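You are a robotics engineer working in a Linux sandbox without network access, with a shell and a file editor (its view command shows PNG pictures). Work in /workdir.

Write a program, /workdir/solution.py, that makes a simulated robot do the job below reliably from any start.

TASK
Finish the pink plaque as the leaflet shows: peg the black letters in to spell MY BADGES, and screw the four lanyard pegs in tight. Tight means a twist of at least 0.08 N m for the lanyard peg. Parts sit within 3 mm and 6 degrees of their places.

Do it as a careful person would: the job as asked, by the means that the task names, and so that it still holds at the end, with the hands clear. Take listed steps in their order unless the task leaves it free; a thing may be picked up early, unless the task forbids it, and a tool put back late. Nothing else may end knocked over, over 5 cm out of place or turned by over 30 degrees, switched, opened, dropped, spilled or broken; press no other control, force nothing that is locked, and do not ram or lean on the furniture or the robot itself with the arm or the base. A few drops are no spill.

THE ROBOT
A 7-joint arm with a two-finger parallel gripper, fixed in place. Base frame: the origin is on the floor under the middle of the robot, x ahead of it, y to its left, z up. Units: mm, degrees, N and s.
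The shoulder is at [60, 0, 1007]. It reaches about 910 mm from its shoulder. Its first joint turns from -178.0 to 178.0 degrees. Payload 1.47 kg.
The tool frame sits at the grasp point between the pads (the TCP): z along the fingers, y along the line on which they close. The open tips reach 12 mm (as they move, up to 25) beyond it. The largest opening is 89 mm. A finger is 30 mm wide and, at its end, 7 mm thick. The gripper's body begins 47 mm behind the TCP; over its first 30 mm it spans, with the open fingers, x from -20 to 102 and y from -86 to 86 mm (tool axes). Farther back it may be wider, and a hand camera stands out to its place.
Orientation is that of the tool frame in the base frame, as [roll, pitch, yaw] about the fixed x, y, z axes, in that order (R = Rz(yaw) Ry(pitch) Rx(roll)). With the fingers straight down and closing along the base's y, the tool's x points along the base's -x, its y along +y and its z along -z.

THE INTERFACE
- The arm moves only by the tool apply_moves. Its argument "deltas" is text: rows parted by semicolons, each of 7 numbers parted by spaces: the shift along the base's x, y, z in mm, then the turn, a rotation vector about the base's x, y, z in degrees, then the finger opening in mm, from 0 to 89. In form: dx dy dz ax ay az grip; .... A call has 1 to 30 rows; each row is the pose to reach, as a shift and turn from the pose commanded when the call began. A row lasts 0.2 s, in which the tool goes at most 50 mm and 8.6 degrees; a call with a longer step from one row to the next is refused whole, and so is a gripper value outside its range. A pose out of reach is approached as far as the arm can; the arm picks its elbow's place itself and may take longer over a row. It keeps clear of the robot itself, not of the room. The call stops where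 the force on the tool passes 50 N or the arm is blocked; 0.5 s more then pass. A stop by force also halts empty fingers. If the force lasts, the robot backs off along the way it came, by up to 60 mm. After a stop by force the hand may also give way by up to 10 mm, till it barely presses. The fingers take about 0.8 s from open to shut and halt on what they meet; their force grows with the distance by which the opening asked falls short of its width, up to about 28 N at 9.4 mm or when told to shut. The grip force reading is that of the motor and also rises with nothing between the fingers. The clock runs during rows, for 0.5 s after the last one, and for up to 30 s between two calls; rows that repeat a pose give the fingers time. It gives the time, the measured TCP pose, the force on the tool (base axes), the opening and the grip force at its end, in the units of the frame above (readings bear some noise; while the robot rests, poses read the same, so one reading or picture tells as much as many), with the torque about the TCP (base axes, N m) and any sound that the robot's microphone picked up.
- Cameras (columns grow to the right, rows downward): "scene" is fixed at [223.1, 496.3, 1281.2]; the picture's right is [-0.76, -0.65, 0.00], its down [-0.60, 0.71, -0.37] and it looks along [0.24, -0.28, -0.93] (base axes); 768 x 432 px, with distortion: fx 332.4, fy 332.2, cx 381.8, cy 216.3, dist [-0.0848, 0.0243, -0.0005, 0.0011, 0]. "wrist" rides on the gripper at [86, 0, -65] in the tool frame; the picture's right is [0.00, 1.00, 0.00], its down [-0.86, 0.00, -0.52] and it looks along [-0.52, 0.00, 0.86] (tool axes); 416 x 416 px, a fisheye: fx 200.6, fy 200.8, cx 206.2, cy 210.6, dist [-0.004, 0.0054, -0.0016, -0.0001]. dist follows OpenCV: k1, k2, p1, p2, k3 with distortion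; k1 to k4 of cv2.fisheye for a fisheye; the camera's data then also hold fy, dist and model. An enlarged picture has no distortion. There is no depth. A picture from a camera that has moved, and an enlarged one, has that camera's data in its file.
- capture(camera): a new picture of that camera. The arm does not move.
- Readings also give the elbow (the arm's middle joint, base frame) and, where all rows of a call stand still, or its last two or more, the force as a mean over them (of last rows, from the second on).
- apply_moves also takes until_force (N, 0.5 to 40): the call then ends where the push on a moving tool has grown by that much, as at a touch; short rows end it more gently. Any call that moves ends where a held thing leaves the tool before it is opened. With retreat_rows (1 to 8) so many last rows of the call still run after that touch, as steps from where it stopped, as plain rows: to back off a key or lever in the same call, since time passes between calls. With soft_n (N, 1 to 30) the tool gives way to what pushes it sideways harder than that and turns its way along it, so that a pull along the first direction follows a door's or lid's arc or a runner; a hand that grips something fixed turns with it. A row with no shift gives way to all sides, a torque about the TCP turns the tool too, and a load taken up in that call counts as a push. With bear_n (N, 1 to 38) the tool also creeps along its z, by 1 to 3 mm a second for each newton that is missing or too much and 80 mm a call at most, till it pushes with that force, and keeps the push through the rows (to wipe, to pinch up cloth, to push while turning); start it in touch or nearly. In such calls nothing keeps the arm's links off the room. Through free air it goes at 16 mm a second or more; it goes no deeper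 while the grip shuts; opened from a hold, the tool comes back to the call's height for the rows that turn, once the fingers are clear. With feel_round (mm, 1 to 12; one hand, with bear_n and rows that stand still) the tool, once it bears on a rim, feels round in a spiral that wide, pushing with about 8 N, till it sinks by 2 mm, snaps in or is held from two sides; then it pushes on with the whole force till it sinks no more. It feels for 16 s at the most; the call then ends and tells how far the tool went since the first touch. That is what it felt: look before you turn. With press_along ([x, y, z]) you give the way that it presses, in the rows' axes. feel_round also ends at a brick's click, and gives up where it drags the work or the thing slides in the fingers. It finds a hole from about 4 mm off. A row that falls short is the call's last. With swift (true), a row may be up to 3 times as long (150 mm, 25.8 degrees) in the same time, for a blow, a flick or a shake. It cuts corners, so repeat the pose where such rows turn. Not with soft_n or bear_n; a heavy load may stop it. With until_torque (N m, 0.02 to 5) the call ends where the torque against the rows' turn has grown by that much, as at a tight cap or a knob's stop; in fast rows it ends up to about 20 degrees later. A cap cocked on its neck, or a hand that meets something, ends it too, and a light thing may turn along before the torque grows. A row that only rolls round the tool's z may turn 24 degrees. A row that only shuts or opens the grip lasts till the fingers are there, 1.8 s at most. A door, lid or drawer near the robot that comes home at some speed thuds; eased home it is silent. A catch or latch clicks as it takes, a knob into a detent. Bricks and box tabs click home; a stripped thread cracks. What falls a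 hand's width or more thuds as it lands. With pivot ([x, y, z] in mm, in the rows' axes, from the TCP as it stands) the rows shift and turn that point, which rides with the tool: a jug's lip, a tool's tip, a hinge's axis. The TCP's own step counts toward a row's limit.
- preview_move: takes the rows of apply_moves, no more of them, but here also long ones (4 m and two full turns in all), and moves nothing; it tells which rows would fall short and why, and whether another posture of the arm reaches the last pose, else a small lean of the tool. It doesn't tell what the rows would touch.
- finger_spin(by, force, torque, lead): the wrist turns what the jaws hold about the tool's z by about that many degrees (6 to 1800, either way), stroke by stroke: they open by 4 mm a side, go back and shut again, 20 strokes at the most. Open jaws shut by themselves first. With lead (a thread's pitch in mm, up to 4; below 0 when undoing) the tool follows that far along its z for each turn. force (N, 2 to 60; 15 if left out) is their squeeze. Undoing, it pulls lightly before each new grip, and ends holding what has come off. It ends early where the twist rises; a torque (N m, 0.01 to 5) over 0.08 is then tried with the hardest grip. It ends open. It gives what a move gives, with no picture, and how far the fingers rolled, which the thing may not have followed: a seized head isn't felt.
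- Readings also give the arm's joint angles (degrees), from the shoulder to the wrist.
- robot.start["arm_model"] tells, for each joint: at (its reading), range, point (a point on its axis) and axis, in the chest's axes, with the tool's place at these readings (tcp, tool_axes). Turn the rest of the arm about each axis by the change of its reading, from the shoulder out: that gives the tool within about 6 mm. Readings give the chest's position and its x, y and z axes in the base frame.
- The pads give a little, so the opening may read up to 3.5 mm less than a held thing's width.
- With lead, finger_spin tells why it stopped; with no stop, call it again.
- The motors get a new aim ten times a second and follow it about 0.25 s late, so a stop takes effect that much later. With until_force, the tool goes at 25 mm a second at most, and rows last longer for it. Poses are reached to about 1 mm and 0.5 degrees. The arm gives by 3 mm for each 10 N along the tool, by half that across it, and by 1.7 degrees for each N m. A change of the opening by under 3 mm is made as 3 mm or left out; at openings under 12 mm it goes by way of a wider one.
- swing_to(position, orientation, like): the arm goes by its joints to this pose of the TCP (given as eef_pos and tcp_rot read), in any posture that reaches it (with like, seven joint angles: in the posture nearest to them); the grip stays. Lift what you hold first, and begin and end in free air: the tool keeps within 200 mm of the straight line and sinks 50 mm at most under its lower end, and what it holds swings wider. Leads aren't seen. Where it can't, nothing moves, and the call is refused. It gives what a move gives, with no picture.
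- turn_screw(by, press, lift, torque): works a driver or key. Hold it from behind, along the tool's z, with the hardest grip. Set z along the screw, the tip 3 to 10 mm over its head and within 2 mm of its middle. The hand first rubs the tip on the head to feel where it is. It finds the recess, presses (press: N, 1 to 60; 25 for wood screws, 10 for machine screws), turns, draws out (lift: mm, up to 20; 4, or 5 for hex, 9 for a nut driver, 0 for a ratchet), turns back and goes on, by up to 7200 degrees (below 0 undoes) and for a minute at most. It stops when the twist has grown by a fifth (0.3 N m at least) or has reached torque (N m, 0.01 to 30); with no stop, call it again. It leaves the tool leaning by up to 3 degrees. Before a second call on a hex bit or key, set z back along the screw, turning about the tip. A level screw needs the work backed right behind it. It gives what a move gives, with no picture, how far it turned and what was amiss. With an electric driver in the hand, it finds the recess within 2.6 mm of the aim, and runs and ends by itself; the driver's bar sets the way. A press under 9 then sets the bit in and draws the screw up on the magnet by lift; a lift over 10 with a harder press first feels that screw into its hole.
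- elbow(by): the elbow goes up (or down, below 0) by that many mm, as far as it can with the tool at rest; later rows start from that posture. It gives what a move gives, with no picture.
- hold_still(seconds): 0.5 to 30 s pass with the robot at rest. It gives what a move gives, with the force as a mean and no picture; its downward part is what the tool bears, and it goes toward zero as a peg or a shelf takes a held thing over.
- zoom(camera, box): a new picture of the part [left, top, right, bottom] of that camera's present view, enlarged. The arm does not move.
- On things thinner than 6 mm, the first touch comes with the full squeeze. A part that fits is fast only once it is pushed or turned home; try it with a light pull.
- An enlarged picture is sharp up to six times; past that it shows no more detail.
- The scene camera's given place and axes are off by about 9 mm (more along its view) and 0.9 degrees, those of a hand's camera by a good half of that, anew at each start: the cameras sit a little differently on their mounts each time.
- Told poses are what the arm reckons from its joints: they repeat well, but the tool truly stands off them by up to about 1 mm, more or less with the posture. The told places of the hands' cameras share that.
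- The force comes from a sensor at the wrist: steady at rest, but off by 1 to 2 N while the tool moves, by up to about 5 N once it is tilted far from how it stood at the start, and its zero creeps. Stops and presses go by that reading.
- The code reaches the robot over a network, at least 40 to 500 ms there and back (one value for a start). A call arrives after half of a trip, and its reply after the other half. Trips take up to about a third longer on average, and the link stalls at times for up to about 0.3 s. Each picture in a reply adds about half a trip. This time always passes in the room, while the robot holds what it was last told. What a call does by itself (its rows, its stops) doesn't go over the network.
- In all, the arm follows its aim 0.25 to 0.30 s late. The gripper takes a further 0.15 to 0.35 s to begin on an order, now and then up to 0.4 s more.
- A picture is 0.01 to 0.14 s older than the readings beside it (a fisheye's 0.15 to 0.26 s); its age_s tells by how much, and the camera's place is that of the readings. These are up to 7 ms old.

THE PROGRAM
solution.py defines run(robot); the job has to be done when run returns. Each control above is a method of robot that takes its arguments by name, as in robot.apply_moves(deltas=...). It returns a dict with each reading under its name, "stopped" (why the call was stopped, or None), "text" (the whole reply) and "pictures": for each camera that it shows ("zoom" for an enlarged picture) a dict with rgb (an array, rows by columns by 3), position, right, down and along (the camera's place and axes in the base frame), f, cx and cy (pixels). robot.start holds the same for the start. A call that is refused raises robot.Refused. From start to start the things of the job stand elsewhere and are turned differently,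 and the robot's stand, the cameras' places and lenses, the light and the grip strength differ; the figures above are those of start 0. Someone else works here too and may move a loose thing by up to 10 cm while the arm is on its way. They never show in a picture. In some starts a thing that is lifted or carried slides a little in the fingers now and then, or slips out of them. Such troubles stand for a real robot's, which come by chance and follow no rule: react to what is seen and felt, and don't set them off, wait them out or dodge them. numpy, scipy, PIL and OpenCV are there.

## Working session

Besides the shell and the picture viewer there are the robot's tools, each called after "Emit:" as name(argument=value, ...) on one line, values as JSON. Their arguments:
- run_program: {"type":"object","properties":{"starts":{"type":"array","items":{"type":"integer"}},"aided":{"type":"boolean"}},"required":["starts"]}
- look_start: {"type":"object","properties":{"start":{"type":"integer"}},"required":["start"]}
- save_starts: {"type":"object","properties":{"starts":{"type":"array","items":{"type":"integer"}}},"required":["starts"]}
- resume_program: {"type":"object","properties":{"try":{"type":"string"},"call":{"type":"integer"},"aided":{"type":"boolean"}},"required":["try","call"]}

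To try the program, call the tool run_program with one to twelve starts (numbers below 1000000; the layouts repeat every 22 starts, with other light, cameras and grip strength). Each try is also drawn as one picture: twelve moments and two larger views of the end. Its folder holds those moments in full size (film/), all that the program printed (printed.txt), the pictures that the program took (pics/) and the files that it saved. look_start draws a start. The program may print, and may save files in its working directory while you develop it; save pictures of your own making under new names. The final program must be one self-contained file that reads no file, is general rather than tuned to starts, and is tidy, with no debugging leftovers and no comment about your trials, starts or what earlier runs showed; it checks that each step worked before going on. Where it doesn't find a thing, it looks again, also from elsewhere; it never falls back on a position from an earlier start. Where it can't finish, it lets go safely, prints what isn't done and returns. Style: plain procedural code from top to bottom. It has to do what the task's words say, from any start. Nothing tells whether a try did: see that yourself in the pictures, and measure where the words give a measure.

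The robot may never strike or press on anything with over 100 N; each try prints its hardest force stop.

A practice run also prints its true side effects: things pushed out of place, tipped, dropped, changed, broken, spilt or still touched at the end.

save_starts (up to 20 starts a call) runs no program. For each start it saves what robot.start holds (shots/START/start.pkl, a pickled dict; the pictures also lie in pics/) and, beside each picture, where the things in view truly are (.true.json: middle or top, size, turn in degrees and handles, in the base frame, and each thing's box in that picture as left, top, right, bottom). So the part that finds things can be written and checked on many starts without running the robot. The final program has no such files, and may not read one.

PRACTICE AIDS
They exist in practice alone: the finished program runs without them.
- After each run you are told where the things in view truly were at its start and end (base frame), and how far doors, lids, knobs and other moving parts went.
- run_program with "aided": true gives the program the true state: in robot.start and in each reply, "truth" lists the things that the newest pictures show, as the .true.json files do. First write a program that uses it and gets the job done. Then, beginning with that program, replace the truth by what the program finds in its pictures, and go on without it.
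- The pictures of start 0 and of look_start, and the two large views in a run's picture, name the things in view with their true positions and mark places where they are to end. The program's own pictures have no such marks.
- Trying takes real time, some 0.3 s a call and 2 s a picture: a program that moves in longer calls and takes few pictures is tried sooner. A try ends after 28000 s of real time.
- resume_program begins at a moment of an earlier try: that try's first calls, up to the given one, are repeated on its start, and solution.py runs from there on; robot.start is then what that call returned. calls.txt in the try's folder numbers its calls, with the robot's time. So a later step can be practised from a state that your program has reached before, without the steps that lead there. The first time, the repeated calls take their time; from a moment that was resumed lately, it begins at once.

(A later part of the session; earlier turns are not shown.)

Emit:
run_program(starts=[220,221,224,228,230,231,232,235,236,237,240,241], aided=true)

```text
start 220: the program ran to its end; ended at 1645 s after 886 calls; force stops 0; side effects: none; picture: runs/028_start220/film.png
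truly, at the start (base frame, mm): pink badge plaque middle [587.0, 401.0, 750.0], turned -46.0 degrees; thick letter m middle [422.0, 363.0, 758.0], turned -51.0 degrees; thick letter y middle [440.0, 261.0, 752.0], turned 162.0 degrees; thick letter b middle [308.0, 590.0, 747.0], turned -47.0 degrees; thick letter a middle [844.0, 203.0, 749.0], turned 117.0 degrees; thick letter d middle [576.0, 209.0, 758.0], turned -38.0 degrees; thick letter g middle [266.0, 437.0, 753.0], turned -135.0 degrees; thick letter e middle [364.0, 315.0, 750.0], turned -9.0 degrees; thick letter s middle [371.0, 414.0, 758.0], turned -31.0 degrees; lanyard peg middle [642.0, 50.0, 751.0], turned -96.0 degrees; lanyard peg middle [576.0, 77.0, 751.0], turned -117.0 degrees; lanyard peg middle [705.0, -13.0, 751.0], turned -111.0 degrees; lanyard peg middle [752.0, 17.0, 751.0], turned -132.0 degrees; drying block middle [709.0, 76.0, 748.0], turned -45.0 degrees; drying strip middle [447.0, 337.0, 748.0], turned -45.0 degrees
truly, at the end (base frame, mm): pink badge plaque middle [585.0, 401.0, 750.0], turned -46.0 degrees; thick letter m middle [477.0, 551.0, 761.0], turned -46.0 degrees; thick letter y middle [516.0, 511.0, 761.0], turned -46.0 degrees; thick letter b middle [565.0, 459.0, 761.0], turned -46.0 degrees; thick letter a middle [601.0, 422.0, 761.0], turned -46.0 degrees; thick letter d middle [637.0, 384.0, 761.0], turned -46.0 degrees; thick letter g middle [671.0, 348.0, 761.0], turned -46.0 degrees; thick letter e middle [705.0, 313.0, 761.0], turned -46.0 degrees; thick letter s middle [736.0, 281.0, 761.0], turned -47.0 degrees; lanyard peg middle [592.0, 332.0, 776.0], turned -77.0 degrees; lanyard peg middle [440.0, 491.0, 776.0], turned -168.0 degrees; lanyard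 peg middle [516.0, 411.0, 776.0], turned -151.0 degrees; lanyard peg middle [668.0, 252.0, 776.0], turned -65.0 degrees; drying strip middle [447.0, 337.0, 748.0], turned -45.0 degrees; plaque leaflet middle [807.0, 520.0, 873.0], turned -55.0 degrees
truly, parts that move: red gift box right inner wall turns from 90 (shut) to 0 (open) degrees: 0 at the start, 0 to 0 on the way, 0 at the end; red gift box right wall top turns from 90 (shut) to 0 (open) degrees: 0 at the start, 0 to 0 on the way, 0 at the end; red gift box right front ear turns from 90 (shut) to 0 (open) degrees: -0 at the start, -0 to -0 on the way, -0 at the end
Setback in seat_part: it is not where it was.
Setback in seat_part: it slipped out of the fingers.
All letters are in and all pegs are tight.

start 221: the program ran to its end; ended at 1544 s after 782 calls; force stops 0; side effects: none; picture: runs/028_start221/film.png
truly, at the start (base frame, mm): pink badge plaque middle [591.0, 352.0, 750.0], turned -46.0 degrees; thick letter m middle [395.0, 328.0, 758.0], turned -52.0 degrees; thick letter y middle [497.0, 223.0, 758.0], turned -56.0 degrees; thick letter b middle [340.0, 258.0, 747.0], turned -73.0 degrees; thick letter a middle [537.0, 39.0, 749.0], turned -159.0 degrees; thick letter d middle [546.0, 172.0, 758.0], turned -39.0 degrees; thick letter g middle [177.0, 500.0, 751.0], turned -131.0 degrees; thick letter e middle [437.0, 169.0, 750.0], turned 130.0 degrees; thick letter s middle [274.0, 361.0, 750.0], turned -119.0 degrees; lanyard peg middle [685.0, 65.0, 751.0], turned -40.0 degrees; lanyard peg middle [636.0, -43.0, 751.0], turned -54.0 degrees; lanyard peg middle [780.0, -6.0, 751.0], turned -179.0 degrees; lanyard peg middle [826.0, 77.0, 751.0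], turned -67.0 degrees; drying strip middle [420.0, 302.0, 748.0], turned -46.0 degrees; drying block middle [709.0, 5.0, 748.0], turned -45.0 degrees
truly, at the end (base frame, mm): pink badge plaque middle [590.0, 350.0, 750.0], turned -47.0 degrees; thick letter m middle [483.0, 501.0, 761.0], turned -47.0 degrees; thick letter y middle [522.0, 461.0, 761.0], turned -47.0 degrees; thick letter b middle [571.0, 408.0, 761.0], turned -47.0 degrees; thick letter a middle [606.0, 371.0, 761.0], turned -47.0 degrees; thick letter d middle [642.0, 333.0, 761.0], turned -47.0 degrees; thick letter g middle [676.0, 297.0, 761.0], turned -47.0 degrees; thick letter e middle [710.0, 261.0, 761.0], turned -47.0 degrees; thick letter s middle [740.0, 229.0, 761.0], turned -46.0 degrees; lanyard peg middle [597.0, 282.0, 776.0], turned -60.0 degrees; lanyard peg middle [446.0, 441.0, 776.0], turned 122.0 degrees; lanyard peg middle [673.0, 202.0, 776.0], turned -53.0 degrees; lanyard peg middle [522.0, 361.0, 776.0], turned -60.0 degrees; drying strip middle [420.0, 302.0, 748.0], turned -46.0 degrees; plaque leaflet middle [663.0, 575.0, 873.0], turned -47.0 degrees
truly, parts that move: red gift box right inner wall turns from 90 (shut) to 0 (open) degrees: 0 at the start, 0 to 0 on the way, 0 at the end; red gift box right front ear turns from 90 (shut) to 0 (open) degrees: -0 at the start, -0 to -0 on the way, -0 at the end; red gift box right wall top turns from 90 (shut) to 0 (open) degrees: 0 at the start, 0 to 0 on the way, 0 at the end
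All letters are in and all pegs are tight.

start 224: the program ran to its end; ended at 1662 s after 825 calls; force stops 0; side effects: none; picture: runs/028_start224/film.png
truly, at the start (base frame, mm): pink badge plaque middle [506.0, 277.0, 750.0], turned -42.0 degrees; thick letter m middle [351.0, 221.0, 758.0], turned -51.0 degrees; thick letter y middle [455.0, 118.0, 758.0], turned -55.0 degrees; thick letter b middle [247.0, 326.0, 758.0], turned -57.0 degrees; thick letter a middle [791.0, 67.0, 749.0], turned 64.0 degrees; thick letter d middle [505.0, 68.0, 758.0], turned -38.0 degrees; thick letter g middle [114.0, 455.0, 750.0], turned -63.0 degrees; thick letter e middle [349.0, 126.0, 750.0], turned 40.0 degrees; thick letter s middle [253.0, 232.0, 749.0], turned -89.0 degrees; lanyard peg middle [703.0, -82.0, 751.0], turned 78.0 degrees; lanyard peg middle [397.0, 65.0, 751.0], turned 63.0 degrees; lanyard peg middle [456.0, -9.0, 751.0], turned -134.0 degrees; lanyard peg middle [524.0, -57.0, 751.0], turned 76.0 degrees; drying block middle [639.0, -66.0, 748.0], turned -45.0 degrees; drying strip middle [377.0, 196.0, 748.0], turned -45.0 degrees
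truly, at the end (base frame, mm): pink badge plaque middle [505.0, 275.0, 750.0], turned -42.0 degrees; thick letter m middle [388.0, 417.0, 761.0], turned -42.0 degrees; thick letter y middle [429.0, 380.0, 761.0], turned -43.0 degrees; thick letter b middle [482.0, 332.0, 761.0], turned -42.0 degrees; thick letter a middle [520.0, 296.0, 761.0], turned -42.0 degrees; thick letter d middle [559.0, 262.0, 761.0], turned -43.0 degrees; thick letter g middle [595.0, 228.0, 761.0], turned -42.0 degrees; thick letter e middle [631.0, 196.0, 761.0], turned -42.0 degrees; thick letter s middle [665.0, 166.0, 761.0], turned -42.0 degrees; lanyard peg middle [599.0, 133.0, 776.0], turned 136.0 degrees; lanyard peg middle [518.0, 207.0, 776.0], turned 95.0 degrees; lanyard peg middle [436.0, 281.0, 776.0], turned -78.0 degrees; lanyard peg middle [355.0, 355.0, 776.0], turned 125.0 degrees; drying strip middle [377.0, 196.0, 748.0], turned -45.0 degrees; plaque leaflet middle [659.0, 467.0, 873.0], turned -53.0 degrees
truly, parts that move: red gift box right inner wall turns from 90 (shut) to 0 (open) degrees: 0 at the start, 0 to 0 on the way, 0 at the end; red gift box right wall top turns from 90 (shut) to 0 (open) degrees: 0 at the start, 0 to 0 on the way, 0 at the end; red gift box right front ear turns from 90 (shut) to 0 (open) degrees: -0 at the start, -0 to -0 on the way, -0 at the end; red gift box right back ear turns from 90 (shut) to 0 (open) degrees: 0 at the start, 0 to 0 on the way, 0 at the end
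Setback in seat_part: it slipped out of the fingers.
All letters are in and all pegs are tight.

start 228: the program ran to its end; ended at 2112 s after 962 calls; force stops 0; side effects: none; picture: runs/028_start228/film.png
truly, at the start (base frame, mm): pink badge plaque middle [590.0, 301.0, 750.0], turned -48.0 degrees; thick letter m middle [387.0, 257.0, 758.0], turned -51.0 degrees; thick letter y middle [490.0, 154.0, 758.0], turned -55.0 degrees; thick letter b middle [129.0, 485.0, 747.0], turned 33.0 degrees; thick letter a middle [393.0, 134.0, 749.0], turned -142.0 degrees; thick letter d middle [459.0, 84.0, 748.0], turned -59.0 degrees; thick letter g middle [152.0, 397.0, 750.0], turned -107.0 degrees; thick letter e middle [346.0, 189.0, 750.0], turned -60.0 degrees; thick letter s middle [255.0, 506.0, 750.0], turned 127.0 degrees; lanyard peg middle [661.0, 31.0, 751.0], turned -24.0 degrees; lanyard peg middle [516.0, 24.0, 751.0], turned -37.0 degrees; lanyard peg middle [786.0, 29.0, 751.0], turned -20.0 degrees; lanyard peg middle [695.0, -53.0, 772.0], turned -49.0 degrees; drying strip middle [412.0, 231.0, 748.0], turned -45.0 degrees; little name plaque middle [217.0, 606.0, 749.0], turned 39.0 degrees; red gift box right inner wall middle [75.0, 639.0, 741.0], turned to 0.0 degrees (shut 90.0, open 0.0)
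truly, at the end (base frame, mm): pink badge plaque middle [588.0, 297.0, 750.0], turned -48.0 degrees; thick letter m middle [485.0, 451.0, 761.0], turned -48.0 degrees; thick letter y middle [522.0, 410.0, 761.0], turned -48.0 degrees; thick letter b middle [570.0, 356.0, 761.0], turned -49.0 degrees; thick letter a middle [604.0, 317.0, 761.0], turned -48.0 degrees; thick letter d middle [639.0, 278.0, 761.0], turned -48.0 degrees; thick letter g middle [672.0, 242.0, 761.0], turned -48.0 degrees; thick letter e middle [704.0, 205.0, 761.0], turned -48.0 degrees; thick letter s middle [734.0, 172.0, 761.0], turned -48.0 degrees; lanyard peg middle [593.0, 228.0, 776.0], turned 78.0 degrees; lanyard peg middle [520.0, 310.0, 776.0], turned 98.0 degrees; lanyard peg middle [447.0, 393.0, 776.0], turned 114.0 degrees; lanyard peg middle [666.0, 146.0, 776.0], turned -87.0 degrees; drying strip middle [412.0, 231.0, 748.0], turned -45.0 degrees; plaque leaflet middle [744.0, 469.0, 873.0], turned -51.0 degrees; drying block middle [660.0, -51.0, 748.0], turned -49.0 degrees
truly, parts that move: red gift box right inner wall turns from 90 (shut) to 0 (open) degrees: 0 at the start, 0 to 0 on the way, 0 at the end; red gift box right wall top turns from 90 (shut) to 0 (open) degrees: 0 at the start, 0 to 0 on the way, 0 at the end; red gift box right front ear turns from 90 (shut) to 0 (open) degrees: -0 at the start, -0 to -0 on the way, -0 at the end; red gift box right back ear turns from 90 (shut) to 0 (open) degrees: 0 at the start, 0 to 0 on the way, 0 at the end
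Setback in seat_part: it slipped out of the fingers.
Setback in seat_part: it would not go into its holes.
Setback in seat_part: it slipped out of the fingers.
All letters are in and all pegs are tight.

start 230: the program ran to its end; ended at 1693 s after 811 calls; force stops 0; side effects: none; picture: runs/028_start230/film.png
truly, at the start (base frame, mm): pink badge plaque middle [565.0, 351.0, 750.0], turned -45.0 degrees; thick letter m middle [351.0, 292.0, 758.0], turned -51.0 degrees; thick letter y middle [422.0, 154.0, 755.0], turned 65.0 degrees; thick letter b middle [130.0, 526.0, 747.0], turned -81.0 degrees; thick letter a middle [538.0, 40.0, 755.0], turned 36.0 degrees; thick letter d middle [462.0, 76.0, 748.0], turned -139.0 degrees; thick letter g middle [113.0, 438.0, 750.0], turned -38.0 degrees; thick letter e middle [336.0, 195.0, 750.0], turned 148.0 degrees; thick letter s middle [270.0, 575.0, 750.0], turned -170.0 degrees; lanyard peg middle [735.0, 76.0, 751.0], turned 158.0 degrees; lanyard peg middle [587.0, -75.0, 751.0], turned -107.0 degrees; lanyard peg middle [555.0, -19.0, 751.0], turned -168.0 degrees; lanyard peg middle [709.0, 32.0, 751.0], turned 159.0 degrees; drying block middle [638.0, 5.0, 748.0], turned -45.0 degrees; drying strip middle [377.0, 267.0, 748.0], turned -45.0 degrees
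truly, at the end (base frame, mm): pink badge plaque middle [562.0, 350.0, 750.0], turned -45.0 degrees; thick letter m middle [451.0, 498.0, 761.0], turned -45.0 degrees; thick letter y middle [491.0, 459.0, 761.0], turned -45.0 degrees; thick letter b middle [541.0, 408.0, 761.0], turned -45.0 degrees; thick letter a middle [577.0, 372.0, 761.0], turned -45.0 degrees; thick letter d middle [615.0, 334.0, 761.0], turned -45.0 degrees; thick letter g middle [650.0, 299.0, 761.0], turned -45.0 degrees; thick letter e middle [684.0, 265.0, 761.0], turned -45.0 degrees; thick letter s middle [716.0, 233.0, 761.0], turned -45.0 degrees; lanyard peg middle [649.0, 204.0, 776.0], turned 135.0 degrees; lanyard peg middle [416.0, 437.0, 776.0], turned -41.0 degrees; lanyard peg middle [493.0, 359.0, 776.0], turned -54.0 degrees; lanyard peg middle [571.0, 282.0, 776.0], turned -92.0 degrees; drying strip middle [377.0, 267.0, 748.0], turned -45.0 degrees; plaque leaflet middle [738.0, 469.0, 873.0], turned -50.0 degrees; drying block middle [638.0, 5.0, 748.0], turned -45.0 degrees
truly, parts that move: red gift box right inner wall turns from 90 (shut) to 0 (open) degrees: 0 at the start, 0 to 0 on the way, 0 at the end; red gift box right wall top turns from 90 (shut) to 0 (open) degrees: 0 at the start, 0 to 0 on the way, 0 at the end; red gift box right front ear turns from 90 (shut) to 0 (open) degrees: -0 at the start, -0 to -0 on the way, -0 at the end
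All letters are in and all pegs are tight.

start 231: the program ran to its end; ended at 1593 s after 734 calls; force stops 0; side effects: none; picture: runs/028_start231/film.png
truly, at the start (base frame, mm): pink badge plaque middle [522.0, 518.0, 750.0], turned -44.0 degrees; thick letter m middle [387.0, 398.0, 758.0], turned -51.0 degrees; thick letter y middle [490.0, 295.0, 758.0], turned -55.0 degrees; thick letter b middle [205.0, 647.0, 747.0], turned 129.0 degrees; thick letter a middle [593.0, 192.0, 758.0], turned -58.0 degrees; thick letter d middle [540.0, 244.0, 758.0], turned -38.0 degrees; thick letter g middle [395.0, 277.0, 750.0], turned 27.0 degrees; thick letter e middle [314.0, 363.0, 750.0], turned 27.0 degrees; thick letter s middle [266.0, 604.0, 750.0], turned 45.0 degrees; lanyard peg middle [481.0, 185.0, 751.0], turned -127.0 degrees; lanyard peg middle [438.0, 228.0, 751.0], turned -152.0 degrees; lanyard peg middle [757.0, 141.0, 751.0], turned -112.0 degrees; lanyard peg middle [611.0, 133.0, 751.0], turned 21.0 degrees; drying strip middle [412.0, 373.0, 748.0], turned -45.0 degrees; drying block middle [674.0, 111.0, 748.0], turned -45.0 degrees
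truly, at the end (base frame, mm): pink badge plaque middle [519.0, 517.0, 750.0], turned -44.0 degrees; thick letter m middle [405.0, 663.0, 761.0], turned -44.0 degrees; thick letter y middle [446.0, 624.0, 761.0], turned -44.0 degrees; thick letter b middle [497.0, 574.0, 761.0], turned -44.0 degrees; thick letter a middle [534.0, 539.0, 761.0], turned -44.0 degrees; thick letter d middle [572.0, 502.0, 761.0], turned -44.0 degrees; thick letter g middle [608.0, 468.0, 761.0], turned -44.0 degrees; thick letter e middle [643.0, 435.0, 761.0], turned -44.0 degrees; thick letter s middle [676.0, 403.0, 761.0], turned -44.0 degrees; lanyard peg middle [451.0, 524.0, 776.0], turned -47.0 degrees; lanyard peg middle [371.0, 601.0, 776.0], turned -15.0 degrees; lanyard peg middle [530.0, 448.0, 776.0], turned -26.0 degrees; lanyard peg middle [610.0, 372.0, 776.0], turned -50.0 degrees; drying strip middle [412.0, 373.0, 748.0], turned -45.0 degrees; little name plaque middle [217.0, 747.0, 749.0], turned 39.0 degrees; plaque leaflet middle [768.0, 568.0, 873.0], turned -41.0 degrees
truly, parts that move: red gift box right inner wall turns from 90 (shut) to 0 (open) degrees: 0 at the start, 0 to 0 on the way, 0 at the end; red gift box right wall top turns from 90 (shut) to 0 (open) degrees: 0 at the start, 0 to 0 on the way, 0 at the end; red gift box right front ear turns from 90 (shut) to 0 (open) degrees: -0 at the start, -0 to -0 on the way, -0 at the end; red gift box right back ear turns from 90 (shut) to 0 (open) degrees: 0 at the start, 0 to 0 on the way, 0 at the end
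All letters are in and all pegs are tight.

start 232: the program ran to its end; ended at 1593 s after 811 calls; force stops 0; side effects: none; picture: runs/028_start232/film.png
truly, at the start (base frame, mm): pink badge plaque middle [535.0, 359.0, 750.0], turned -46.0 degrees; thick letter m middle [316.0, 328.0, 758.0], turned -51.0 degrees; thick letter y middle [411.0, 283.0, 758.0], turned -159.0 degrees; thick letter b middle [96.0, 546.0, 747.0], turned 53.0 degrees; thick letter a middle [372.0, 147.0, 748.0], turned -129.0 degrees; thick letter d middle [470.0, 174.0, 758.0], turned -38.0 degrees; thick letter g middle [132.0, 423.0, 750.0], turned -119.0 degrees; thick letter e middle [324.0, 235.0, 754.0], turned -56.0 degrees; thick letter s middle [180.0, 352.0, 750.0], turned 115.0 degrees; lanyard peg middle [725.0, 76.0, 751.0], turned -65.0 degrees; lanyard peg middle [566.0, -48.0, 751.0], turned -71.0 degrees; lanyard peg middle [424.0, 108.0, 751.0], turned -152.0 degrees; lanyard peg middle [652.0, 7.0, 751.0], turned -96.0 degrees; drying strip middle [341.0, 302.0, 748.0], turned -45.0 degrees; drying block middle [603.0, 41.0, 748.0], turned -45.0 degrees; plaque leaflet middle [620.0, 576.0, 873.0], turned -47.0 degrees
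truly, at the end (base frame, mm): pink badge plaque middle [533.0, 356.0, 750.0], turned -45.0 degrees; thick letter m middle [422.0, 505.0, 761.0], turned -45.0 degrees; thick letter y middle [462.0, 465.0, 761.0], turned -45.0 degrees; thick letter b middle [512.0, 414.0, 761.0], turned -45.0 degrees; thick letter a middle [549.0, 378.0, 761.0], turned -45.0 degrees; thick letter d middle [586.0, 341.0, 761.0], turned -45.0 degrees; thick letter g middle [620.0, 306.0, 761.0], turned -45.0 degrees; thick letter e middle [655.0, 271.0, 761.0], turned -45.0 degrees; thick letter s middle [686.0, 239.0, 761.0], turned -45.0 degrees; lanyard peg middle [542.0, 288.0, 776.0], turned -71.0 degrees; lanyard peg middle [464.0, 366.0, 776.0], turned -42.0 degrees; lanyard peg middle [387.0, 443.0, 776.0], turned -179.0 degrees; lanyard peg middle [620.0, 210.0, 776.0], turned -54.0 degrees; drying strip middle [341.0, 302.0, 748.0], turned -45.0 degrees; plaque leaflet middle [620.0, 576.0, 873.0], turned -47.0 degrees; drying block middle [603.0, 41.0, 748.0], turned -45.0 degrees
truly, parts that move: red gift box right inner wall turns from 90 (shut) to 0 (open) degrees: 0 at the start, 0 to 0 on the way, 0 at the end; red gift box right wall top turns from 90 (shut) to 0 (open) degrees: 0 at the start, 0 to 0 on the way, 0 at the end; red gift box right front ear turns from 90 (shut) to 0 (open) degrees: -0 at the start, -0 to -0 on the way, -0 at the end
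Setback in seat_part: it is not where it was.
All letters are in and all pegs are tight.

start 235: the program ran to its end; ended at 1553 s after 728 calls; force stops 0; side effects: none; picture: runs/028_start235/film.png
truly, at the start (base frame, mm): pink badge plaque middle [555.0, 459.0, 750.0], turned -50.0 degrees; thick letter m middle [294.0, 390.0, 750.0], turned 116.0 degrees; thick letter y middle [467.0, 192.0, 748.0], turned -160.0 degrees; thick letter b middle [374.0, 318.0, 747.0], turned 40.0 degrees; thick letter a middle [593.0, 192.0, 758.0], turned -58.0 degrees; thick letter d middle [769.0, 161.0, 748.0], turned -103.0 degrees; thick letter g middle [269.0, 689.0, 750.0], turned 72.0 degrees; thick letter e middle [437.0, 347.0, 758.0], turned -34.0 degrees; thick letter s middle [136.0, 578.0, 750.0], turned 110.0 degrees; lanyard peg middle [568.0, 76.0, 751.0], turned -129.0 degrees; lanyard peg middle [732.0, 78.0, 751.0], turned 78.0 degrees; lanyard peg middle [419.0, 243.0, 751.0], turned -122.0 degrees; lanyard peg middle [650.0, 46.0, 751.0], turned 176.0 degrees; drying strip middle [412.0, 373.0, 748.0], turned -45.0 degrees; little name plaque middle [217.0, 747.0, 749.0], turned 39.0 degrees
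truly, at the end (base frame, mm): pink badge plaque middle [553.0, 457.0, 750.0], turned -50.0 degrees; thick letter m middle [455.0, 614.0, 761.0], turned -50.0 degrees; thick letter y middle [491.0, 571.0, 761.0], turned -50.0 degrees; thick letter b middle [538.0, 517.0, 761.0], turned -49.0 degrees; thick letter a middle [571.0, 477.0, 761.0], turned -50.0 degrees; thick letter d middle [605.0, 437.0, 761.0], turned -50.0 degrees; thick letter g middle [637.0, 400.0, 761.0], turned -50.0 degrees; thick letter e middle [668.0, 362.0, 761.0], turned -50.0 degrees; thick letter s middle [697.0, 328.0, 761.0], turned -50.0 degrees; lanyard peg middle [415.0, 556.0, 776.0], turned -172.0 degrees; lanyard peg middle [628.0, 304.0, 776.0], turned -56.0 degrees; lanyard peg middle [486.0, 472.0, 776.0], turned -45.0 degrees; lanyard peg middle [557.0, 388.0, 776.0], turned -37.0 degrees; drying strip middle [412.0, 373.0, 748.0], turned -45.0 degrees; plaque leaflet middle [806.0, 533.0, 873.0], turned -40.0 degrees
truly, parts that move: red gift box right inner wall turns from 90 (shut) to 0 (open) degrees: 0 at the start, 0 to 0 on the way, 0 at the end; red gift box right wall top turns from 90 (shut) to 0 (open) degrees: 0 at the start, 0 to 0 on the way, 0 at the end; red gift box right front ear turns from 90 (shut) to 0 (open) degrees: -0 at the start, -0 to -0 on the way, -0 at the end; red gift box right back ear turns from 90 (shut) to 0 (open) degrees: 0 at the start, 0 to 0 on the way, 0 at the end
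All letters are in and all pegs are tight.

start 236: the program ran to its end; ended at 1583 s after 777 calls; force stops 0; side effects: none; picture: runs/028_start236/film.png
truly, at the start (base frame, mm): pink badge plaque middle [529.0, 418.0, 750.0], turned -43.0 degrees; thick letter m middle [351.0, 363.0, 758.0], turned -51.0 degrees; thick letter y middle [365.0, 236.0, 749.0], turned 144.0 degrees; thick letter b middle [95.0, 577.0, 747.0], turned 87.0 degrees; thick letter a middle [558.0, 156.0, 758.0], turned -58.0 degrees; thick letter d middle [447.0, 189.0, 753.0], turned -47.0 degrees; thick letter g middle [314.0, 647.0, 750.0], turned -67.0 degrees; thick letter e middle [402.0, 312.0, 758.0], turned -34.0 degrees; thick letter s middle [300.0, 414.0, 758.0], turned -31.0 degrees; lanyard peg middle [724.0, 66.0, 751.0], turned -40.0 degrees; lanyard peg middle [517.0, 95.0, 751.0], turned 72.0 degrees; lanyard peg middle [738.0, 160.0, 751.0], turned -77.0 degrees; lanyard peg middle [638.0, 14.0, 751.0], turned 26.0 degrees; drying strip middle [377.0, 337.0, 748.0], turned -45.0 degrees; plaque leaflet middle [593.0, 640.0, 873.0], turned -46.0 degrees
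truly, at the end (base frame, mm): pink badge plaque middle [528.0, 416.0, 750.0], turned -44.0 degrees; thick letter m middle [414.0, 561.0, 761.0], turned -44.0 degrees; thick letter y middle [454.0, 523.0, 761.0], turned -44.0 degrees; thick letter b middle [506.0, 473.0, 761.0], turned -44.0 degrees; thick letter a middle [543.0, 437.0, 761.0], turned -44.0 degrees; thick letter d middle [581.0, 401.0, 761.0], turned -44.0 degrees; thick letter g middle [616.0, 367.0, 761.0], turned -44.0 degrees; thick letter e middle [652.0, 333.0, 761.0], turned -44.0 degrees; thick letter s middle [684.0, 302.0, 761.0], turned -44.0 degrees; lanyard peg middle [618.0, 271.0, 776.0], turned -65.0 degrees; lanyard peg middle [459.0, 424.0, 776.0], turned -14.0 degrees; lanyard peg middle [379.0, 500.0, 776.0], turned -33.0 degrees; lanyard peg middle [538.0, 348.0, 776.0], turned -30.0 degrees; drying strip middle [377.0, 337.0, 748.0], turned -45.0 degrees; plaque leaflet middle [593.0, 640.0, 873.0], turned -46.0 degrees
truly, parts that move: red gift box right inner wall turns from 90 (shut) to 0 (open) degrees: 0 at the start, 0 to 0 on the way, 0 at the end; red gift box right wall top turns from 90 (shut) to 0 (open) degrees: 0 at the start, 0 to 0 on the way, 0 at the end; red gift box right outer wall turns from 90 (shut) to 0 (open) degrees: 0 at the start, 0 to 0 on the way, 0 at the end; red gift box right front ear turns from 90 (shut) to 0 (open) degrees: -0 at the start, -0 to -0 on the way, -0 at the end
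Setback in seat_part: it is not where it was.
All letters are in and all pegs are tight.

start 237: the program ran to its end; ended at 1775 s after 850 calls; force stops 0; side effects: none; picture: runs/028_start237/film.png
truly, at the start (base frame, mm): pink badge plaque middle [572.0, 353.0, 750.0], turned -42.0 degrees; thick letter m middle [288.0, 320.0, 750.0], turned -152.0 degrees; thick letter y middle [546.0, 59.0, 749.0], turned -49.0 degrees; thick letter b middle [318.0, 397.0, 758.0], turned -57.0 degrees; thick letter a middle [589.0, 13.0, 749.0], turned -126.0 degrees; thick letter d middle [576.0, 138.0, 758.0], turned -38.0 degrees; thick letter g middle [173.0, 533.0, 750.0], turned 129.0 degrees; thick letter e middle [445.0, 171.0, 750.0], turned -133.0 degrees; thick letter s middle [336.0, 591.0, 750.0], turned 173.0 degrees; lanyard peg middle [674.0, 5.0, 772.0], turned -45.0 degrees; lanyard peg middle [659.0, -40.0, 751.0], turned -46.0 degrees; lanyard peg middle [728.0, -70.0, 751.0], turned -71.0 degrees; lanyard peg middle [797.0, 125.0, 751.0], turned -113.0 degrees; drying strip middle [447.0, 267.0, 748.0], turned -45.0 degrees; drying block middle [709.0, 5.0, 748.0], turned -45.0 degrees
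truly, at the end (base frame, mm): pink badge plaque middle [569.0, 350.0, 750.0], turned -42.0 degrees; thick letter m middle [450.0, 492.0, 761.0], turned -42.0 degrees; thick letter y middle [492.0, 455.0, 761.0], turned -42.0 degrees; thick letter b middle [545.0, 406.0, 761.0], turned -42.0 degrees; thick letter a middle [583.0, 372.0, 761.0], turned -42.0 degrees; thick letter d middle [623.0, 338.0, 761.0], turned -42.0 degrees; thick letter g middle [660.0, 305.0, 761.0], turned -42.0 degrees; thick letter e middle [696.0, 272.0, 761.0], turned -42.0 degrees; thick letter s middle [730.0, 243.0, 761.0], turned -41.0 degrees; lanyard peg middle [418.0, 429.0, 776.0], turned -22.0 degrees; lanyard peg middle [500.0, 356.0, 776.0], turned -42.0 degrees; lanyard peg middle [665.0, 209.0, 776.0], turned -55.0 degrees; lanyard peg middle [582.0, 282.0, 776.0], turned 120.0 degrees; drying strip middle [447.0, 267.0, 748.0], turned -45.0 degrees; plaque leaflet middle [841.0, 398.0, 873.0], turned -49.0 degrees
truly, parts that move: red gift box right front ear turns from 90 (shut) to 0 (open) degrees: -0 at the start, -0 to -0 on the way, -0 at the end; red gift box right inner wall turns from 90 (shut) to 0 (open) degrees: 0 at the start, 0 to 0 on the way, 0 at the end; red gift box right wall top turns from 90 (shut) to 0 (open) degrees: 0 at the start, 0 to 0 on the way, 0 at the end; red gift box right outer wall turns from 90 (shut) to 0 (open) degrees: 0 at the start, 0 to 0 on the way, 0 at the end
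Setback in seat_part: it did not stay in its holes.
Setback in seat_part: it is not where it was.
All letters are in and all pegs are tight.

start 240: the program ran to its end; ended at 1574 s after 775 calls; force stops 0; side effects: none; picture: runs/028_start240/film.png
truly, at the start (base frame, mm): pink badge plaque middle [584.0, 326.0, 750.0], turned -45.0 degrees; thick letter m middle [387.0, 257.0, 758.0], turned -51.0 degrees; thick letter y middle [444.0, 89.0, 749.0], turned -44.0 degrees; thick letter b middle [316.0, 529.0, 747.0], turned -153.0 degrees; thick letter a middle [807.0, 96.0, 749.0], turned 133.0 degrees; thick letter d middle [472.0, 43.0, 748.0], turned 46.0 degrees; thick letter g middle [123.0, 452.0, 750.0], turned 101.0 degrees; thick letter e middle [367.0, 164.0, 750.0], turned 27.0 degrees; thick letter s middle [300.0, 233.0, 750.0], turned -111.0 degrees; lanyard peg middle [569.0, -51.0, 751.0], turned -82.0 degrees; lanyard peg middle [683.0, 3.0, 772.0], turned -45.0 degrees; lanyard peg middle [683.0, -68.0, 772.0], turned -45.0 degrees; lanyard peg middle [743.0, -63.0, 751.0], turned -68.0 degrees; drying strip middle [412.0, 231.0, 748.0], turned -45.0 degrees; little name plaque middle [217.0, 606.0, 749.0], turned 39.0 degrees; red gift box right inner wall middle [75.0, 639.0, 741.0], turned to 0.0 degrees (shut 90.0, open 0.0)
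truly, at the end (base frame, mm): pink badge plaque middle [581.0, 325.0, 750.0], turned -45.0 degrees; thick letter m middle [469.0, 473.0, 761.0], turned -45.0 degrees; thick letter y middle [509.0, 433.0, 761.0], turned -45.0 degrees; thick letter b middle [560.0, 382.0, 761.0], turned -45.0 degrees; thick letter a middle [596.0, 346.0, 761.0], turned -45.0 degrees; thick letter d middle [633.0, 309.0, 761.0], turned -45.0 degrees; thick letter g middle [668.0, 274.0, 761.0], turned -45.0 degrees; thick letter e middle [703.0, 240.0, 761.0], turned -45.0 degrees; thick letter s middle [734.0, 208.0, 761.0], turned -45.0 degrees; lanyard peg middle [590.0, 256.0, 776.0], turned -18.0 degrees; lanyard peg middle [434.0, 412.0, 776.0], turned -45.0 degrees; lanyard peg middle [512.0, 334.0, 776.0], turned 75.0 degrees; lanyard peg middle [668.0, 178.0, 776.0], turned -32.0 degrees; drying strip middle [412.0, 231.0, 748.0], turned -45.0 degrees; plaque leaflet middle [713.0, 505.0, 873.0], turned -50.0 degrees
truly, parts that move: red gift box right inner wall turns from 90 (shut) to 0 (open) degrees: 0 at the start, 0 to 0 on the way, 0 at the end; red gift box right wall top turns from 90 (shut) to 0 (open) degrees: 0 at the start, 0 to 0 on the way, 0 at the end; red gift box right front ear turns from 90 (shut) to 0 (open) degrees: -0 at the start, -0 to -0 on the way, -0 at the end; red gift box right back ear turns from 90 (shut) to 0 (open) degrees: 0 at the start, 0 to 0 on the way, 0 at the end
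Setback in seat_part: it is not where it was.
All letters are in and all pegs are tight.

start 241: the program ran to its end; ended at 1745 s after 779 calls; force stops 0; side effects: none; picture: runs/028_start241/film.png
truly, at the start (base frame, mm): pink badge plaque middle [506.0, 465.0, 750.0], turned -44.0 degrees; thick letter m middle [445.0, 173.0, 750.0], turned -117.0 degrees; thick letter y middle [461.0, 308.0, 758.0], turned -56.0 degrees; thick letter b middle [115.0, 520.0, 747.0], turned -109.0 degrees; thick letter a middle [728.0, 239.0, 749.0], turned -153.0 degrees; thick letter d middle [511.0, 256.0, 758.0], turned -39.0 degrees; thick letter g middle [164.0, 459.0, 750.0], turned 65.0 degrees; thick letter e middle [522.0, 106.0, 750.0], turned 69.0 degrees; thick letter s middle [272.0, 371.0, 750.0], turned -98.0 degrees; lanyard peg middle [731.0, 112.0, 751.0], turned 63.0 degrees; lanyard peg middle [628.0, 148.0, 751.0], turned 103.0 degrees; lanyard peg middle [707.0, 49.0, 751.0], turned -27.0 degrees; lanyard peg middle [549.0, 18.0, 749.0], turned -109.0 degrees; little name plaque middle [182.0, 712.0, 749.0], turned 39.0 degrees; red gift box right inner wall middle [40.0, 745.0, 741.0], turned to 0.0 degrees (shut 90.0, open 0.0); red gift box right front ear middle [-56.0, 729.0, 741.0], turned to -0.0 degrees (shut 90.0, open 0.0)
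truly, at the end (base frame, mm): pink badge plaque middle [507.0, 463.0, 750.0], turned -44.0 degrees; thick letter m middle [394.0, 610.0, 761.0], turned -44.0 degrees; thick letter y middle [435.0, 571.0, 761.0], turned -45.0 degrees; thick letter b middle [486.0, 520.0, 761.0], turned -44.0 degrees; thick letter a middle [522.0, 485.0, 761.0], turned -44.0 degrees; thick letter d middle [560.0, 448.0, 761.0], turned -44.0 degrees; thick letter g middle [595.0, 414.0, 761.0], turned -44.0 degrees; thick letter e middle [630.0, 379.0, 761.0], turned -44.0 degrees; thick letter s middle [662.0, 349.0, 761.0], turned -44.0 degrees; lanyard peg middle [438.0, 472.0, 776.0], turned -73.0 degrees; lanyard peg middle [517.0, 395.0, 776.0], turned -69.0 degrees; lanyard peg middle [596.0, 318.0, 776.0], turned -60.0 degrees; lanyard peg middle [360.0, 549.0, 776.0], turned 122.0 degrees; drying strip middle [384.0, 386.0, 748.0], turned -46.0 degrees; plaque leaflet middle [677.0, 609.0, 873.0], turned -50.0 degrees
truly, parts that move: red gift box right inner wall turns from 90 (shut) to 0 (open) degrees: 0 at the start, 0 to 0 on the way, 0 at the end; red gift box right front ear turns from 90 (shut) to 0 (open) degrees: -0 at the start, -0 to -0 on the way, -0 at the end; red gift box right wall top turns from 90 (shut) to 0 (open) degrees: 0 at the start, 0 to 0 on the way, 0 at the end
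Setback in seat_part: the arm found no way.
All letters are in and all pegs are tight.
```

```bash
cd /workdir && cp -r src old/src_028; cat runs/028_*/stops.txt | cut -c1-220 | head -20; for s in 228 237 241; do echo == $s; grep -B7 -A3 "Setback" runs/028_start$s/trace.txt | cut -c1-190; done
```

```text
== 228
[362s #46 c162]    fit B 0.97 d [-0.2, -0.0, 0.2] ang 0.4
[362s #46 c162]   OK B [0.1, 0.4, 0.4]
[370s #47 c166]    plaque [0.03, 0.1, 0.15] -0.0  7 0 doubt 3
[370s #47 c166] MOVE A final at [393.0, 134.0, 754.0] tilt 13.0 cost 1.5 w 56.5 theta 65.0 pitch -16.0 roll 0.0 q [22.0, 4.0, 0.0, 149.0, 2.0, 30.0, 8.0]
[379s #48 c170]    fit A 0.85 d [0.5, -0.0, -0.9] ang 0.6
[384s #49 c171]    fit A 0.77 d [-0.1, -0.0, -0.2] ang 0.1
[395s #49 c176]   picked True w 56.4 of 56.5
[398s #49 c178] PRINT Setback in seat_part: it slipped out of the fingers.
[423s #53 c189]    fit A 0.93 d [0.0, -0.0, 0.0] ang 0.0
[423s #53 c189] SURVEY 4 AB*DEGM*SY*llll ['strip', 'block'] True [590.2, 299.9, 759.7]
[433s #54 c193]    plaque [0.47, 0.86, -0.05] 0.19  7 0 doubt 3
--
[983s #112 c452]   touch [-1.2, 2.1, 0.0] -> 9.51 F [0.0, -0.4, 0.8]
[985s #113 c454]    held l 0.91 d [-0.0, -0.1, -0.0] ang 0.3
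[995s #113 c460]   touch [-2.4, 0.0, 0.0] -> 8.99 F [0.6, -0.5, 0.8]
[998s #114 c462]    held l 0.88 d [-0.1, -0.2, 0.1] ang 1.3
[1008s #114 c468]   touch [-1.2, -2.1, 0.0] -> 6.46 F [0.4, -0.5, 1.3]
[1013s #115 c470]    held l 0.88 d [0.1, 0.0, 0.1] ang 0.3
[1023s #115 c476]   touch [1.2, -2.1, 0.0] -> 9.03 F [0.5, -0.4, 0.4]
[1024s #115 c477] PRINT Setback in seat_part: it would not go into its holes.
[1071s #119 c499] SURVEY 4 A*B*DE*G*M*S*Y*lll ['strip', 'block'] True [590.0, 299.3, 759.7]
[1078s #120 c502]    plaque [0.15, -0.25, -0.03] -0.11  2 0 doubt 3
[1078s #120 c502] MOVE lanyard peg final at [779.0, 31.0, 754.0] tilt 82.0 cost 5.1 w 25.9 theta 100.0 pitch -50.0 roll 0.0 q [6.0, 48.0, 0.0, 88.0, -52.0, 27.0, 65.0]
--
[1123s #124 c520]    plaque [0.0, 0.0, 0.0] 0.0 none 0 0 doubt 1
[1134s #124 c526]   touch [-6.7, -6.0, -0.0] -> 8.55 F [0.1, -0.1, 0.8]
[1137s #125 c528]    held l 0.62 d [-0.2, 0.5, 0.2] ang 4.6
[1147s #125 c534]   touch [0.0, 0.0, 0.0] -> 9.09 F [-0.1, 0.0, 1.0]
[1150s #126 c536]    held l 0.91 d [-0.1, 0.3, 0.0] ang 5.3
[1159s #126 c541]   touch [1.2, 0.0, 0.0] -> 8.74 F [0.1, 0.0, 1.1]
[1161s #127 c543]    held l 0.95 d [-0.1, 0.1, -0.0] ang 2.4
[1170s #127 c548] PRINT Setback in seat_part: it slipped out of the fingers.
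[1172s #127 c549]   stopped: stopped in row 3: the held thing left the tool; the commanded pose is now the measured one
[1172s #127 c549]   SOUND stopped in row 3: the held thing left the tool; the commanded pose is now the measured one
[1172s #127 c549]   STOP in free_hand short by [2.0, -5.0, -12.3] F [0.3, -0.5, 0.2]
== 237
[288s #38 c144]   touch [0.4, 0.7, 0.0] -> 6.32 F [0.2, -0.4, 0.2]
[291s #39 c146]    held Y 0.95 d [-0.0, -0.0, 0.1] ang 0.3
[300s #39 c152]   touch [-0.4, 0.7, 0.0] -> 7.94 F [-0.1, -0.1, 0.5]
[302s #40 c154]    held Y 0.98 d [-0.0, -0.0, 0.3] ang 0.4
[311s #40 c159]   touch [-0.8, 0.0, 0.0] -> 0.32 F [0.0, -0.2, 0.5]
[318s #41 c162]    plaque [0.17, -0.33, 0.07] -0.04  4 0 doubt 2
[318s #42 c162]    fit Y 0.66 d [-1.7, -2.0, -5.8] ang 3.6
[318s #42 c162] PRINT Setback in seat_part: it did not stay in its holes.
[338s #46 c173] SURVEY 4 ABDEGM*SY*llll ['strip', 'block'] True [572.3, 353.1, 759.4]
[341s #47 c174]    plaque [-0.68, -0.19, 0.03] 0.12  6 0 doubt 2
[341s #48 c174]    fit Y 0.88 d [-0.2, -0.0, 0.2] ang 0.5
--
[503s #71 c254]    plaque [0.02, -0.04, 0.1] 0.0  5 0 doubt 2
[503s #72 c254]    fit D 0.99 d [0.3, -0.2, 0.1] ang 0.7
[503s #72 c254]   OK D [0.4, 0.3, 0.3]
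[510s #73 c258]    plaque [-0.19, 0.05, 0.29] -0.03  8 0 doubt 3
[510s #73 c258] MOVE G final at [173.0, 532.0, 754.0] tilt 1.0 cost -1.5 w 51.6 theta -90.0 pitch 0.0 roll 0.0 q [78.0, 30.0, 0.0, 111.0, 1.0, 39.0, -53.0]
[522s #74 c264]    fit G 0.95 d [0.6, 0.3, 0.9] ang 1.1
[526s #75 c265]    fit G 0.5 d [0.0, -0.0, -0.0] ang 0.0
[526s #75 c265] PRINT Setback in seat_part: it is not where it was.
[546s #79 c276]    fit G 0.82 d [-0.0, -0.0, 0.1] ang 0.2
[546s #79 c276] SURVEY 4 A*B*D*EGM*SY*llll ['strip', 'block'] True [571.7, 352.6, 759.6]
[563s #80 c282]    plaque [0.49, 0.14, -0.29] 0.01  8 0 doubt 3
== 241
[876s #98 c365]   OK peg
[883s #99 c369]    plaque [0.75, -0.21, 0.0] -0.0  1 0 doubt 3
[883s #99 c369] MOVE lanyard peg final at [728.0, 105.0, 751.0] tilt 81.0 cost 3.8 w 25.9 theta 90.0 pitch -45.0 roll 0.0 q [1.0, 45.0, 0.0, 91.0, 56.0, 39.0, -106.0]
[897s #100 c375]    fit l 0.97 d [0.5, 0.7, 0.5] ang 1.9
[905s #101 c376]    fit l 0.96 d [-0.1, -0.2, 1.4] ang 1.6
[918s #101 c383]   inward [416.0, -118.0, 68.0] [416.0, -98.0, 79.0]
[918s #101 c383]   picked True w 26.1 of 25.9
[921s #101 c385] PRINT Setback in seat_part: the arm found no way.
[955s #105 c402]    fit l 0.98 d [0.0, -0.0, -0.0] ang 0.2
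[955s #105 c402]    fit l 0.84 d [-0.0, 0.0, 0.0] ang 0.0
[955s #105 c402]    fit l 0.98 d [0.0, -0.0, -0.1] ang 0.2
```

```bash
cd /workdir && for d in runs/028_*; do echo "== $d $(tail -1 $d/trace.txt | cut -d']' -f2)"; grep -E "MOVE lanyard|STOP in" $d/trace.txt | grep -v feel_height | awk '{ $2="";$3=""; print }' | cut -c1-100 | grep -A1 -E "DETOUR|STOP|PUSH" | grep -v "^--" | sed 's/MOVE lanyard peg//'; done
```

```text
== runs/028_start220  real 3505 MB 356
[1055s    DETOUR at [635.0, 53.0, 753.0] tilt 82.0 cost 1.4 w 25.9 theta 90.0 pitch 
[1110s    final at [632.0, 294.0, 772.0] tilt 82.0 cost 3.1 w 25.9 theta 90.0 pitch 
[1321s    DETOUR at [752.0, 24.0, 752.0] tilt 82.0 cost 7.4 w 50.0 theta 99.0 pitch 
[1384s    DETOUR at [888.0, 34.0, 752.0] tilt 82.0 cost 11.8 w 50.0 theta -96.0 pitc
[1444s    final at [635.0, 290.0, 772.0] tilt 82.0 cost 4.9 w 25.9 theta 90.0 pitch 
== runs/028_start221  real 3542 MB 347
[792s    DETOUR at [819.0, 75.0, 753.0] tilt 84.0 cost 1.1 w 25.9 theta 90.0 pitch -
[857s    final at [636.0, 243.0, 771.0] tilt 82.0 cost 3.0 w 25.9 theta 90.0 pitch -
[1038s    DETOUR at [679.0, 59.0, 751.0] tilt 82.0 cost 4.0 w 50.0 theta -0.0 pitch 
[1095s    final at [632.0, 241.0, 771.0] tilt 82.0 cost 3.0 w 25.9 theta 90.0 pitch 
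[1281s    DETOUR at [784.0, -1.0, 752.0] tilt 82.0 cost 4.5 w 50.0 theta -10.0 pitch
[1348s    final at [629.0, 242.0, 772.0] tilt 82.0 cost 3.1 w 25.9 theta 90.0 pitch 
== runs/028_start224  real 3547 MB 352
[1046s    DETOUR at [389.0, 66.0, 753.0] tilt 82.0 cost 1.2 w 25.9 theta 100.0 pitch
[1103s    final at [559.0, 170.0, 772.0] tilt 82.0 cost 3.0 w 25.9 theta 90.0 pitch 
[1290s    DETOUR at [697.0, -88.0, 751.0] tilt 81.0 cost 4.3 w 50.0 theta -0.0 pitch
[1314s    DETOUR at [697.0, -87.0, 752.0] tilt 82.0 cost 4.4 w 50.0 theta -135.0 pit
[1379s    final at [559.0, 171.0, 772.0] tilt 82.0 cost 3.3 w 25.9 theta 90.0 pitch 
== runs/028_start228  real 4236 MB 363
[1172s   STOP in free_hand short by [2.0, -5.0, -12.3] F [0.3, -0.5, 0.2]
[1339s    DETOUR at [509.0, 22.0, 753.0] tilt 82.0 cost 1.0 w 25.9 theta 90.0 pitch 
[1415s    final at [634.0, 189.0, 772.0] tilt 82.0 cost 3.1 w 25.9 theta 90.0 pitch 
[1615s    DETOUR at [657.0, 25.0, 753.0] tilt 82.0 cost 4.8 w 50.0 theta -37.0 pitch
[1682s    final at [633.0, 186.0, 772.0] tilt 82.0 cost 3.0 w 25.9 theta 90.0 pitch 
== runs/028_start230  real 3628 MB 347
[1153s    DETOUR at [715.0, 41.0, 753.0] tilt 86.0 cost 2.4 w 25.9 theta -80.0 pitch
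[1222s    final at [535.0, 322.0, 771.0] tilt 83.0 cost 3.3 w 25.9 theta 90.0 pitch 
[1419s    DETOUR at [742.0, 73.0, 751.0] tilt 82.0 cost 1.0 w 25.9 theta -90.0 pitch
[1483s    final at [606.0, 244.0, 771.0] tilt 82.0 cost 3.0 w 25.9 theta 90.0 pitch 
== runs/028_start231  real 3498 MB 341
[1041s    DETOUR at [765.0, 140.0, 752.0] tilt 82.0 cost 1.2 w 25.9 theta -90.0 pitc
[1112s    final at [491.0, 487.0, 771.0] tilt 83.0 cost 3.1 w 25.9 theta 90.0 pitch 
[1305s    DETOUR at [607.0, 128.0, 752.0] tilt 83.0 cost 9.9 w 50.0 theta 177.0 pitc
[1379s    final at [524.0, 256.0, 768.0] tilt 82.0 cost 3.0 w 25.9 theta 90.0 pitch 
== runs/028_start232  real 3590 MB 344
[1083s    DETOUR at [717.0, 75.0, 752.0] tilt 82.0 cost 0.9 w 25.9 theta 90.0 pitch 
[1146s    final at [580.0, 249.0, 772.0] tilt 82.0 cost 3.0 w 25.9 theta 90.0 pitch 
[1330s    DETOUR at [657.0, 11.0, 751.0] tilt 83.0 cost 7.3 w 50.0 theta -143.0 pitc
[1393s    final at [582.0, 247.0, 772.0] tilt 82.0 cost 3.3 w 25.9 theta 90.0 pitch 
== runs/028_start235  real 3395 MB 337
[1022s    DETOUR at [655.0, 40.0, 753.0] tilt 81.0 cost 4.8 w 50.0 theta -143.0 pitc
[1089s    final at [592.0, 349.0, 772.0] tilt 83.0 cost 3.1 w 25.9 theta 90.0 pitch 
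[1280s    DETOUR at [726.0, 74.0, 752.0] tilt 83.0 cost 4.8 w 50.0 theta 37.0 pitch 
[1348s    final at [593.0, 347.0, 771.0] tilt 83.0 cost 3.1 w 25.9 theta 90.0 pitch 
== runs/028_start236  real 3522 MB 346
[768s    DETOUR at [509.0, 94.0, 751.0] tilt 81.0 cost 1.0 w 25.9 theta 90.0 pitch -
[829s    final at [579.0, 312.0, 771.0] tilt 82.0 cost 3.1 w 25.9 theta 90.0 pitch -
[1011s    DETOUR at [632.0, 17.0, 749.0] tilt 81.0 cost 4.0 w 50.0 theta -0.0 pitch 
[1079s    final at [578.0, 312.0, 771.0] tilt 83.0 cost 3.1 w 25.9 theta 90.0 pitch 
[1264s    DETOUR at [707.0, 50.0, 760.0] tilt 128.0 cost 4.1 w 17.9 theta 90.0 pitch
[1318s    DETOUR at [719.0, 62.0, 751.0] tilt 82.0 cost 4.3 w 50.0 theta -0.0 pitch 
[1384s    final at [571.0, 313.0, 771.0] tilt 83.0 cost 3.1 w 25.9 theta 90.0 pitch 
== runs/028_start237  real 3760 MB 348
[1227s    DETOUR at [804.0, 124.0, 752.0] tilt 84.0 cost 1.7 w 25.9 theta -90.0 pitc
[1291s    final at [630.0, 248.0, 772.0] tilt 82.0 cost 3.1 w 25.9 theta 90.0 pitch 
[1489s    DETOUR at [735.0, -67.0, 751.0] tilt 84.0 cost 3.4 w 50.0 theta -45.0 pitc
[1560s    final at [631.0, 248.0, 771.0] tilt 82.0 cost 3.0 w 25.9 theta 90.0 pitch 
== runs/028_start240  real 3497 MB 341
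[1302s    DETOUR at [749.0, -60.0, 752.0] tilt 82.0 cost 6.0 w 50.0 theta 27.0 pitch
[1367s    final at [629.0, 217.0, 772.0] tilt 82.0 cost 3.0 w 25.9 theta 90.0 pitch 
== runs/028_start241  real 3638 MB 341
[1183s    DETOUR at [636.0, 148.0, 752.0] tilt 82.0 cost 4.0 w 50.0 theta -180.0 pit
[1251s    final at [558.0, 357.0, 771.0] tilt 83.0 cost 3.3 w 25.9 theta 90.0 pitch 
[1452s    DETOUR at [700.0, 46.0, 751.0] tilt 82.0 cost 5.3 w 50.0 theta 56.0 pitch 
[1525s    final at [557.0, 356.0, 771.0] tilt 83.0 cost 3.3 w 25.9 theta 90.0 pitch 
```

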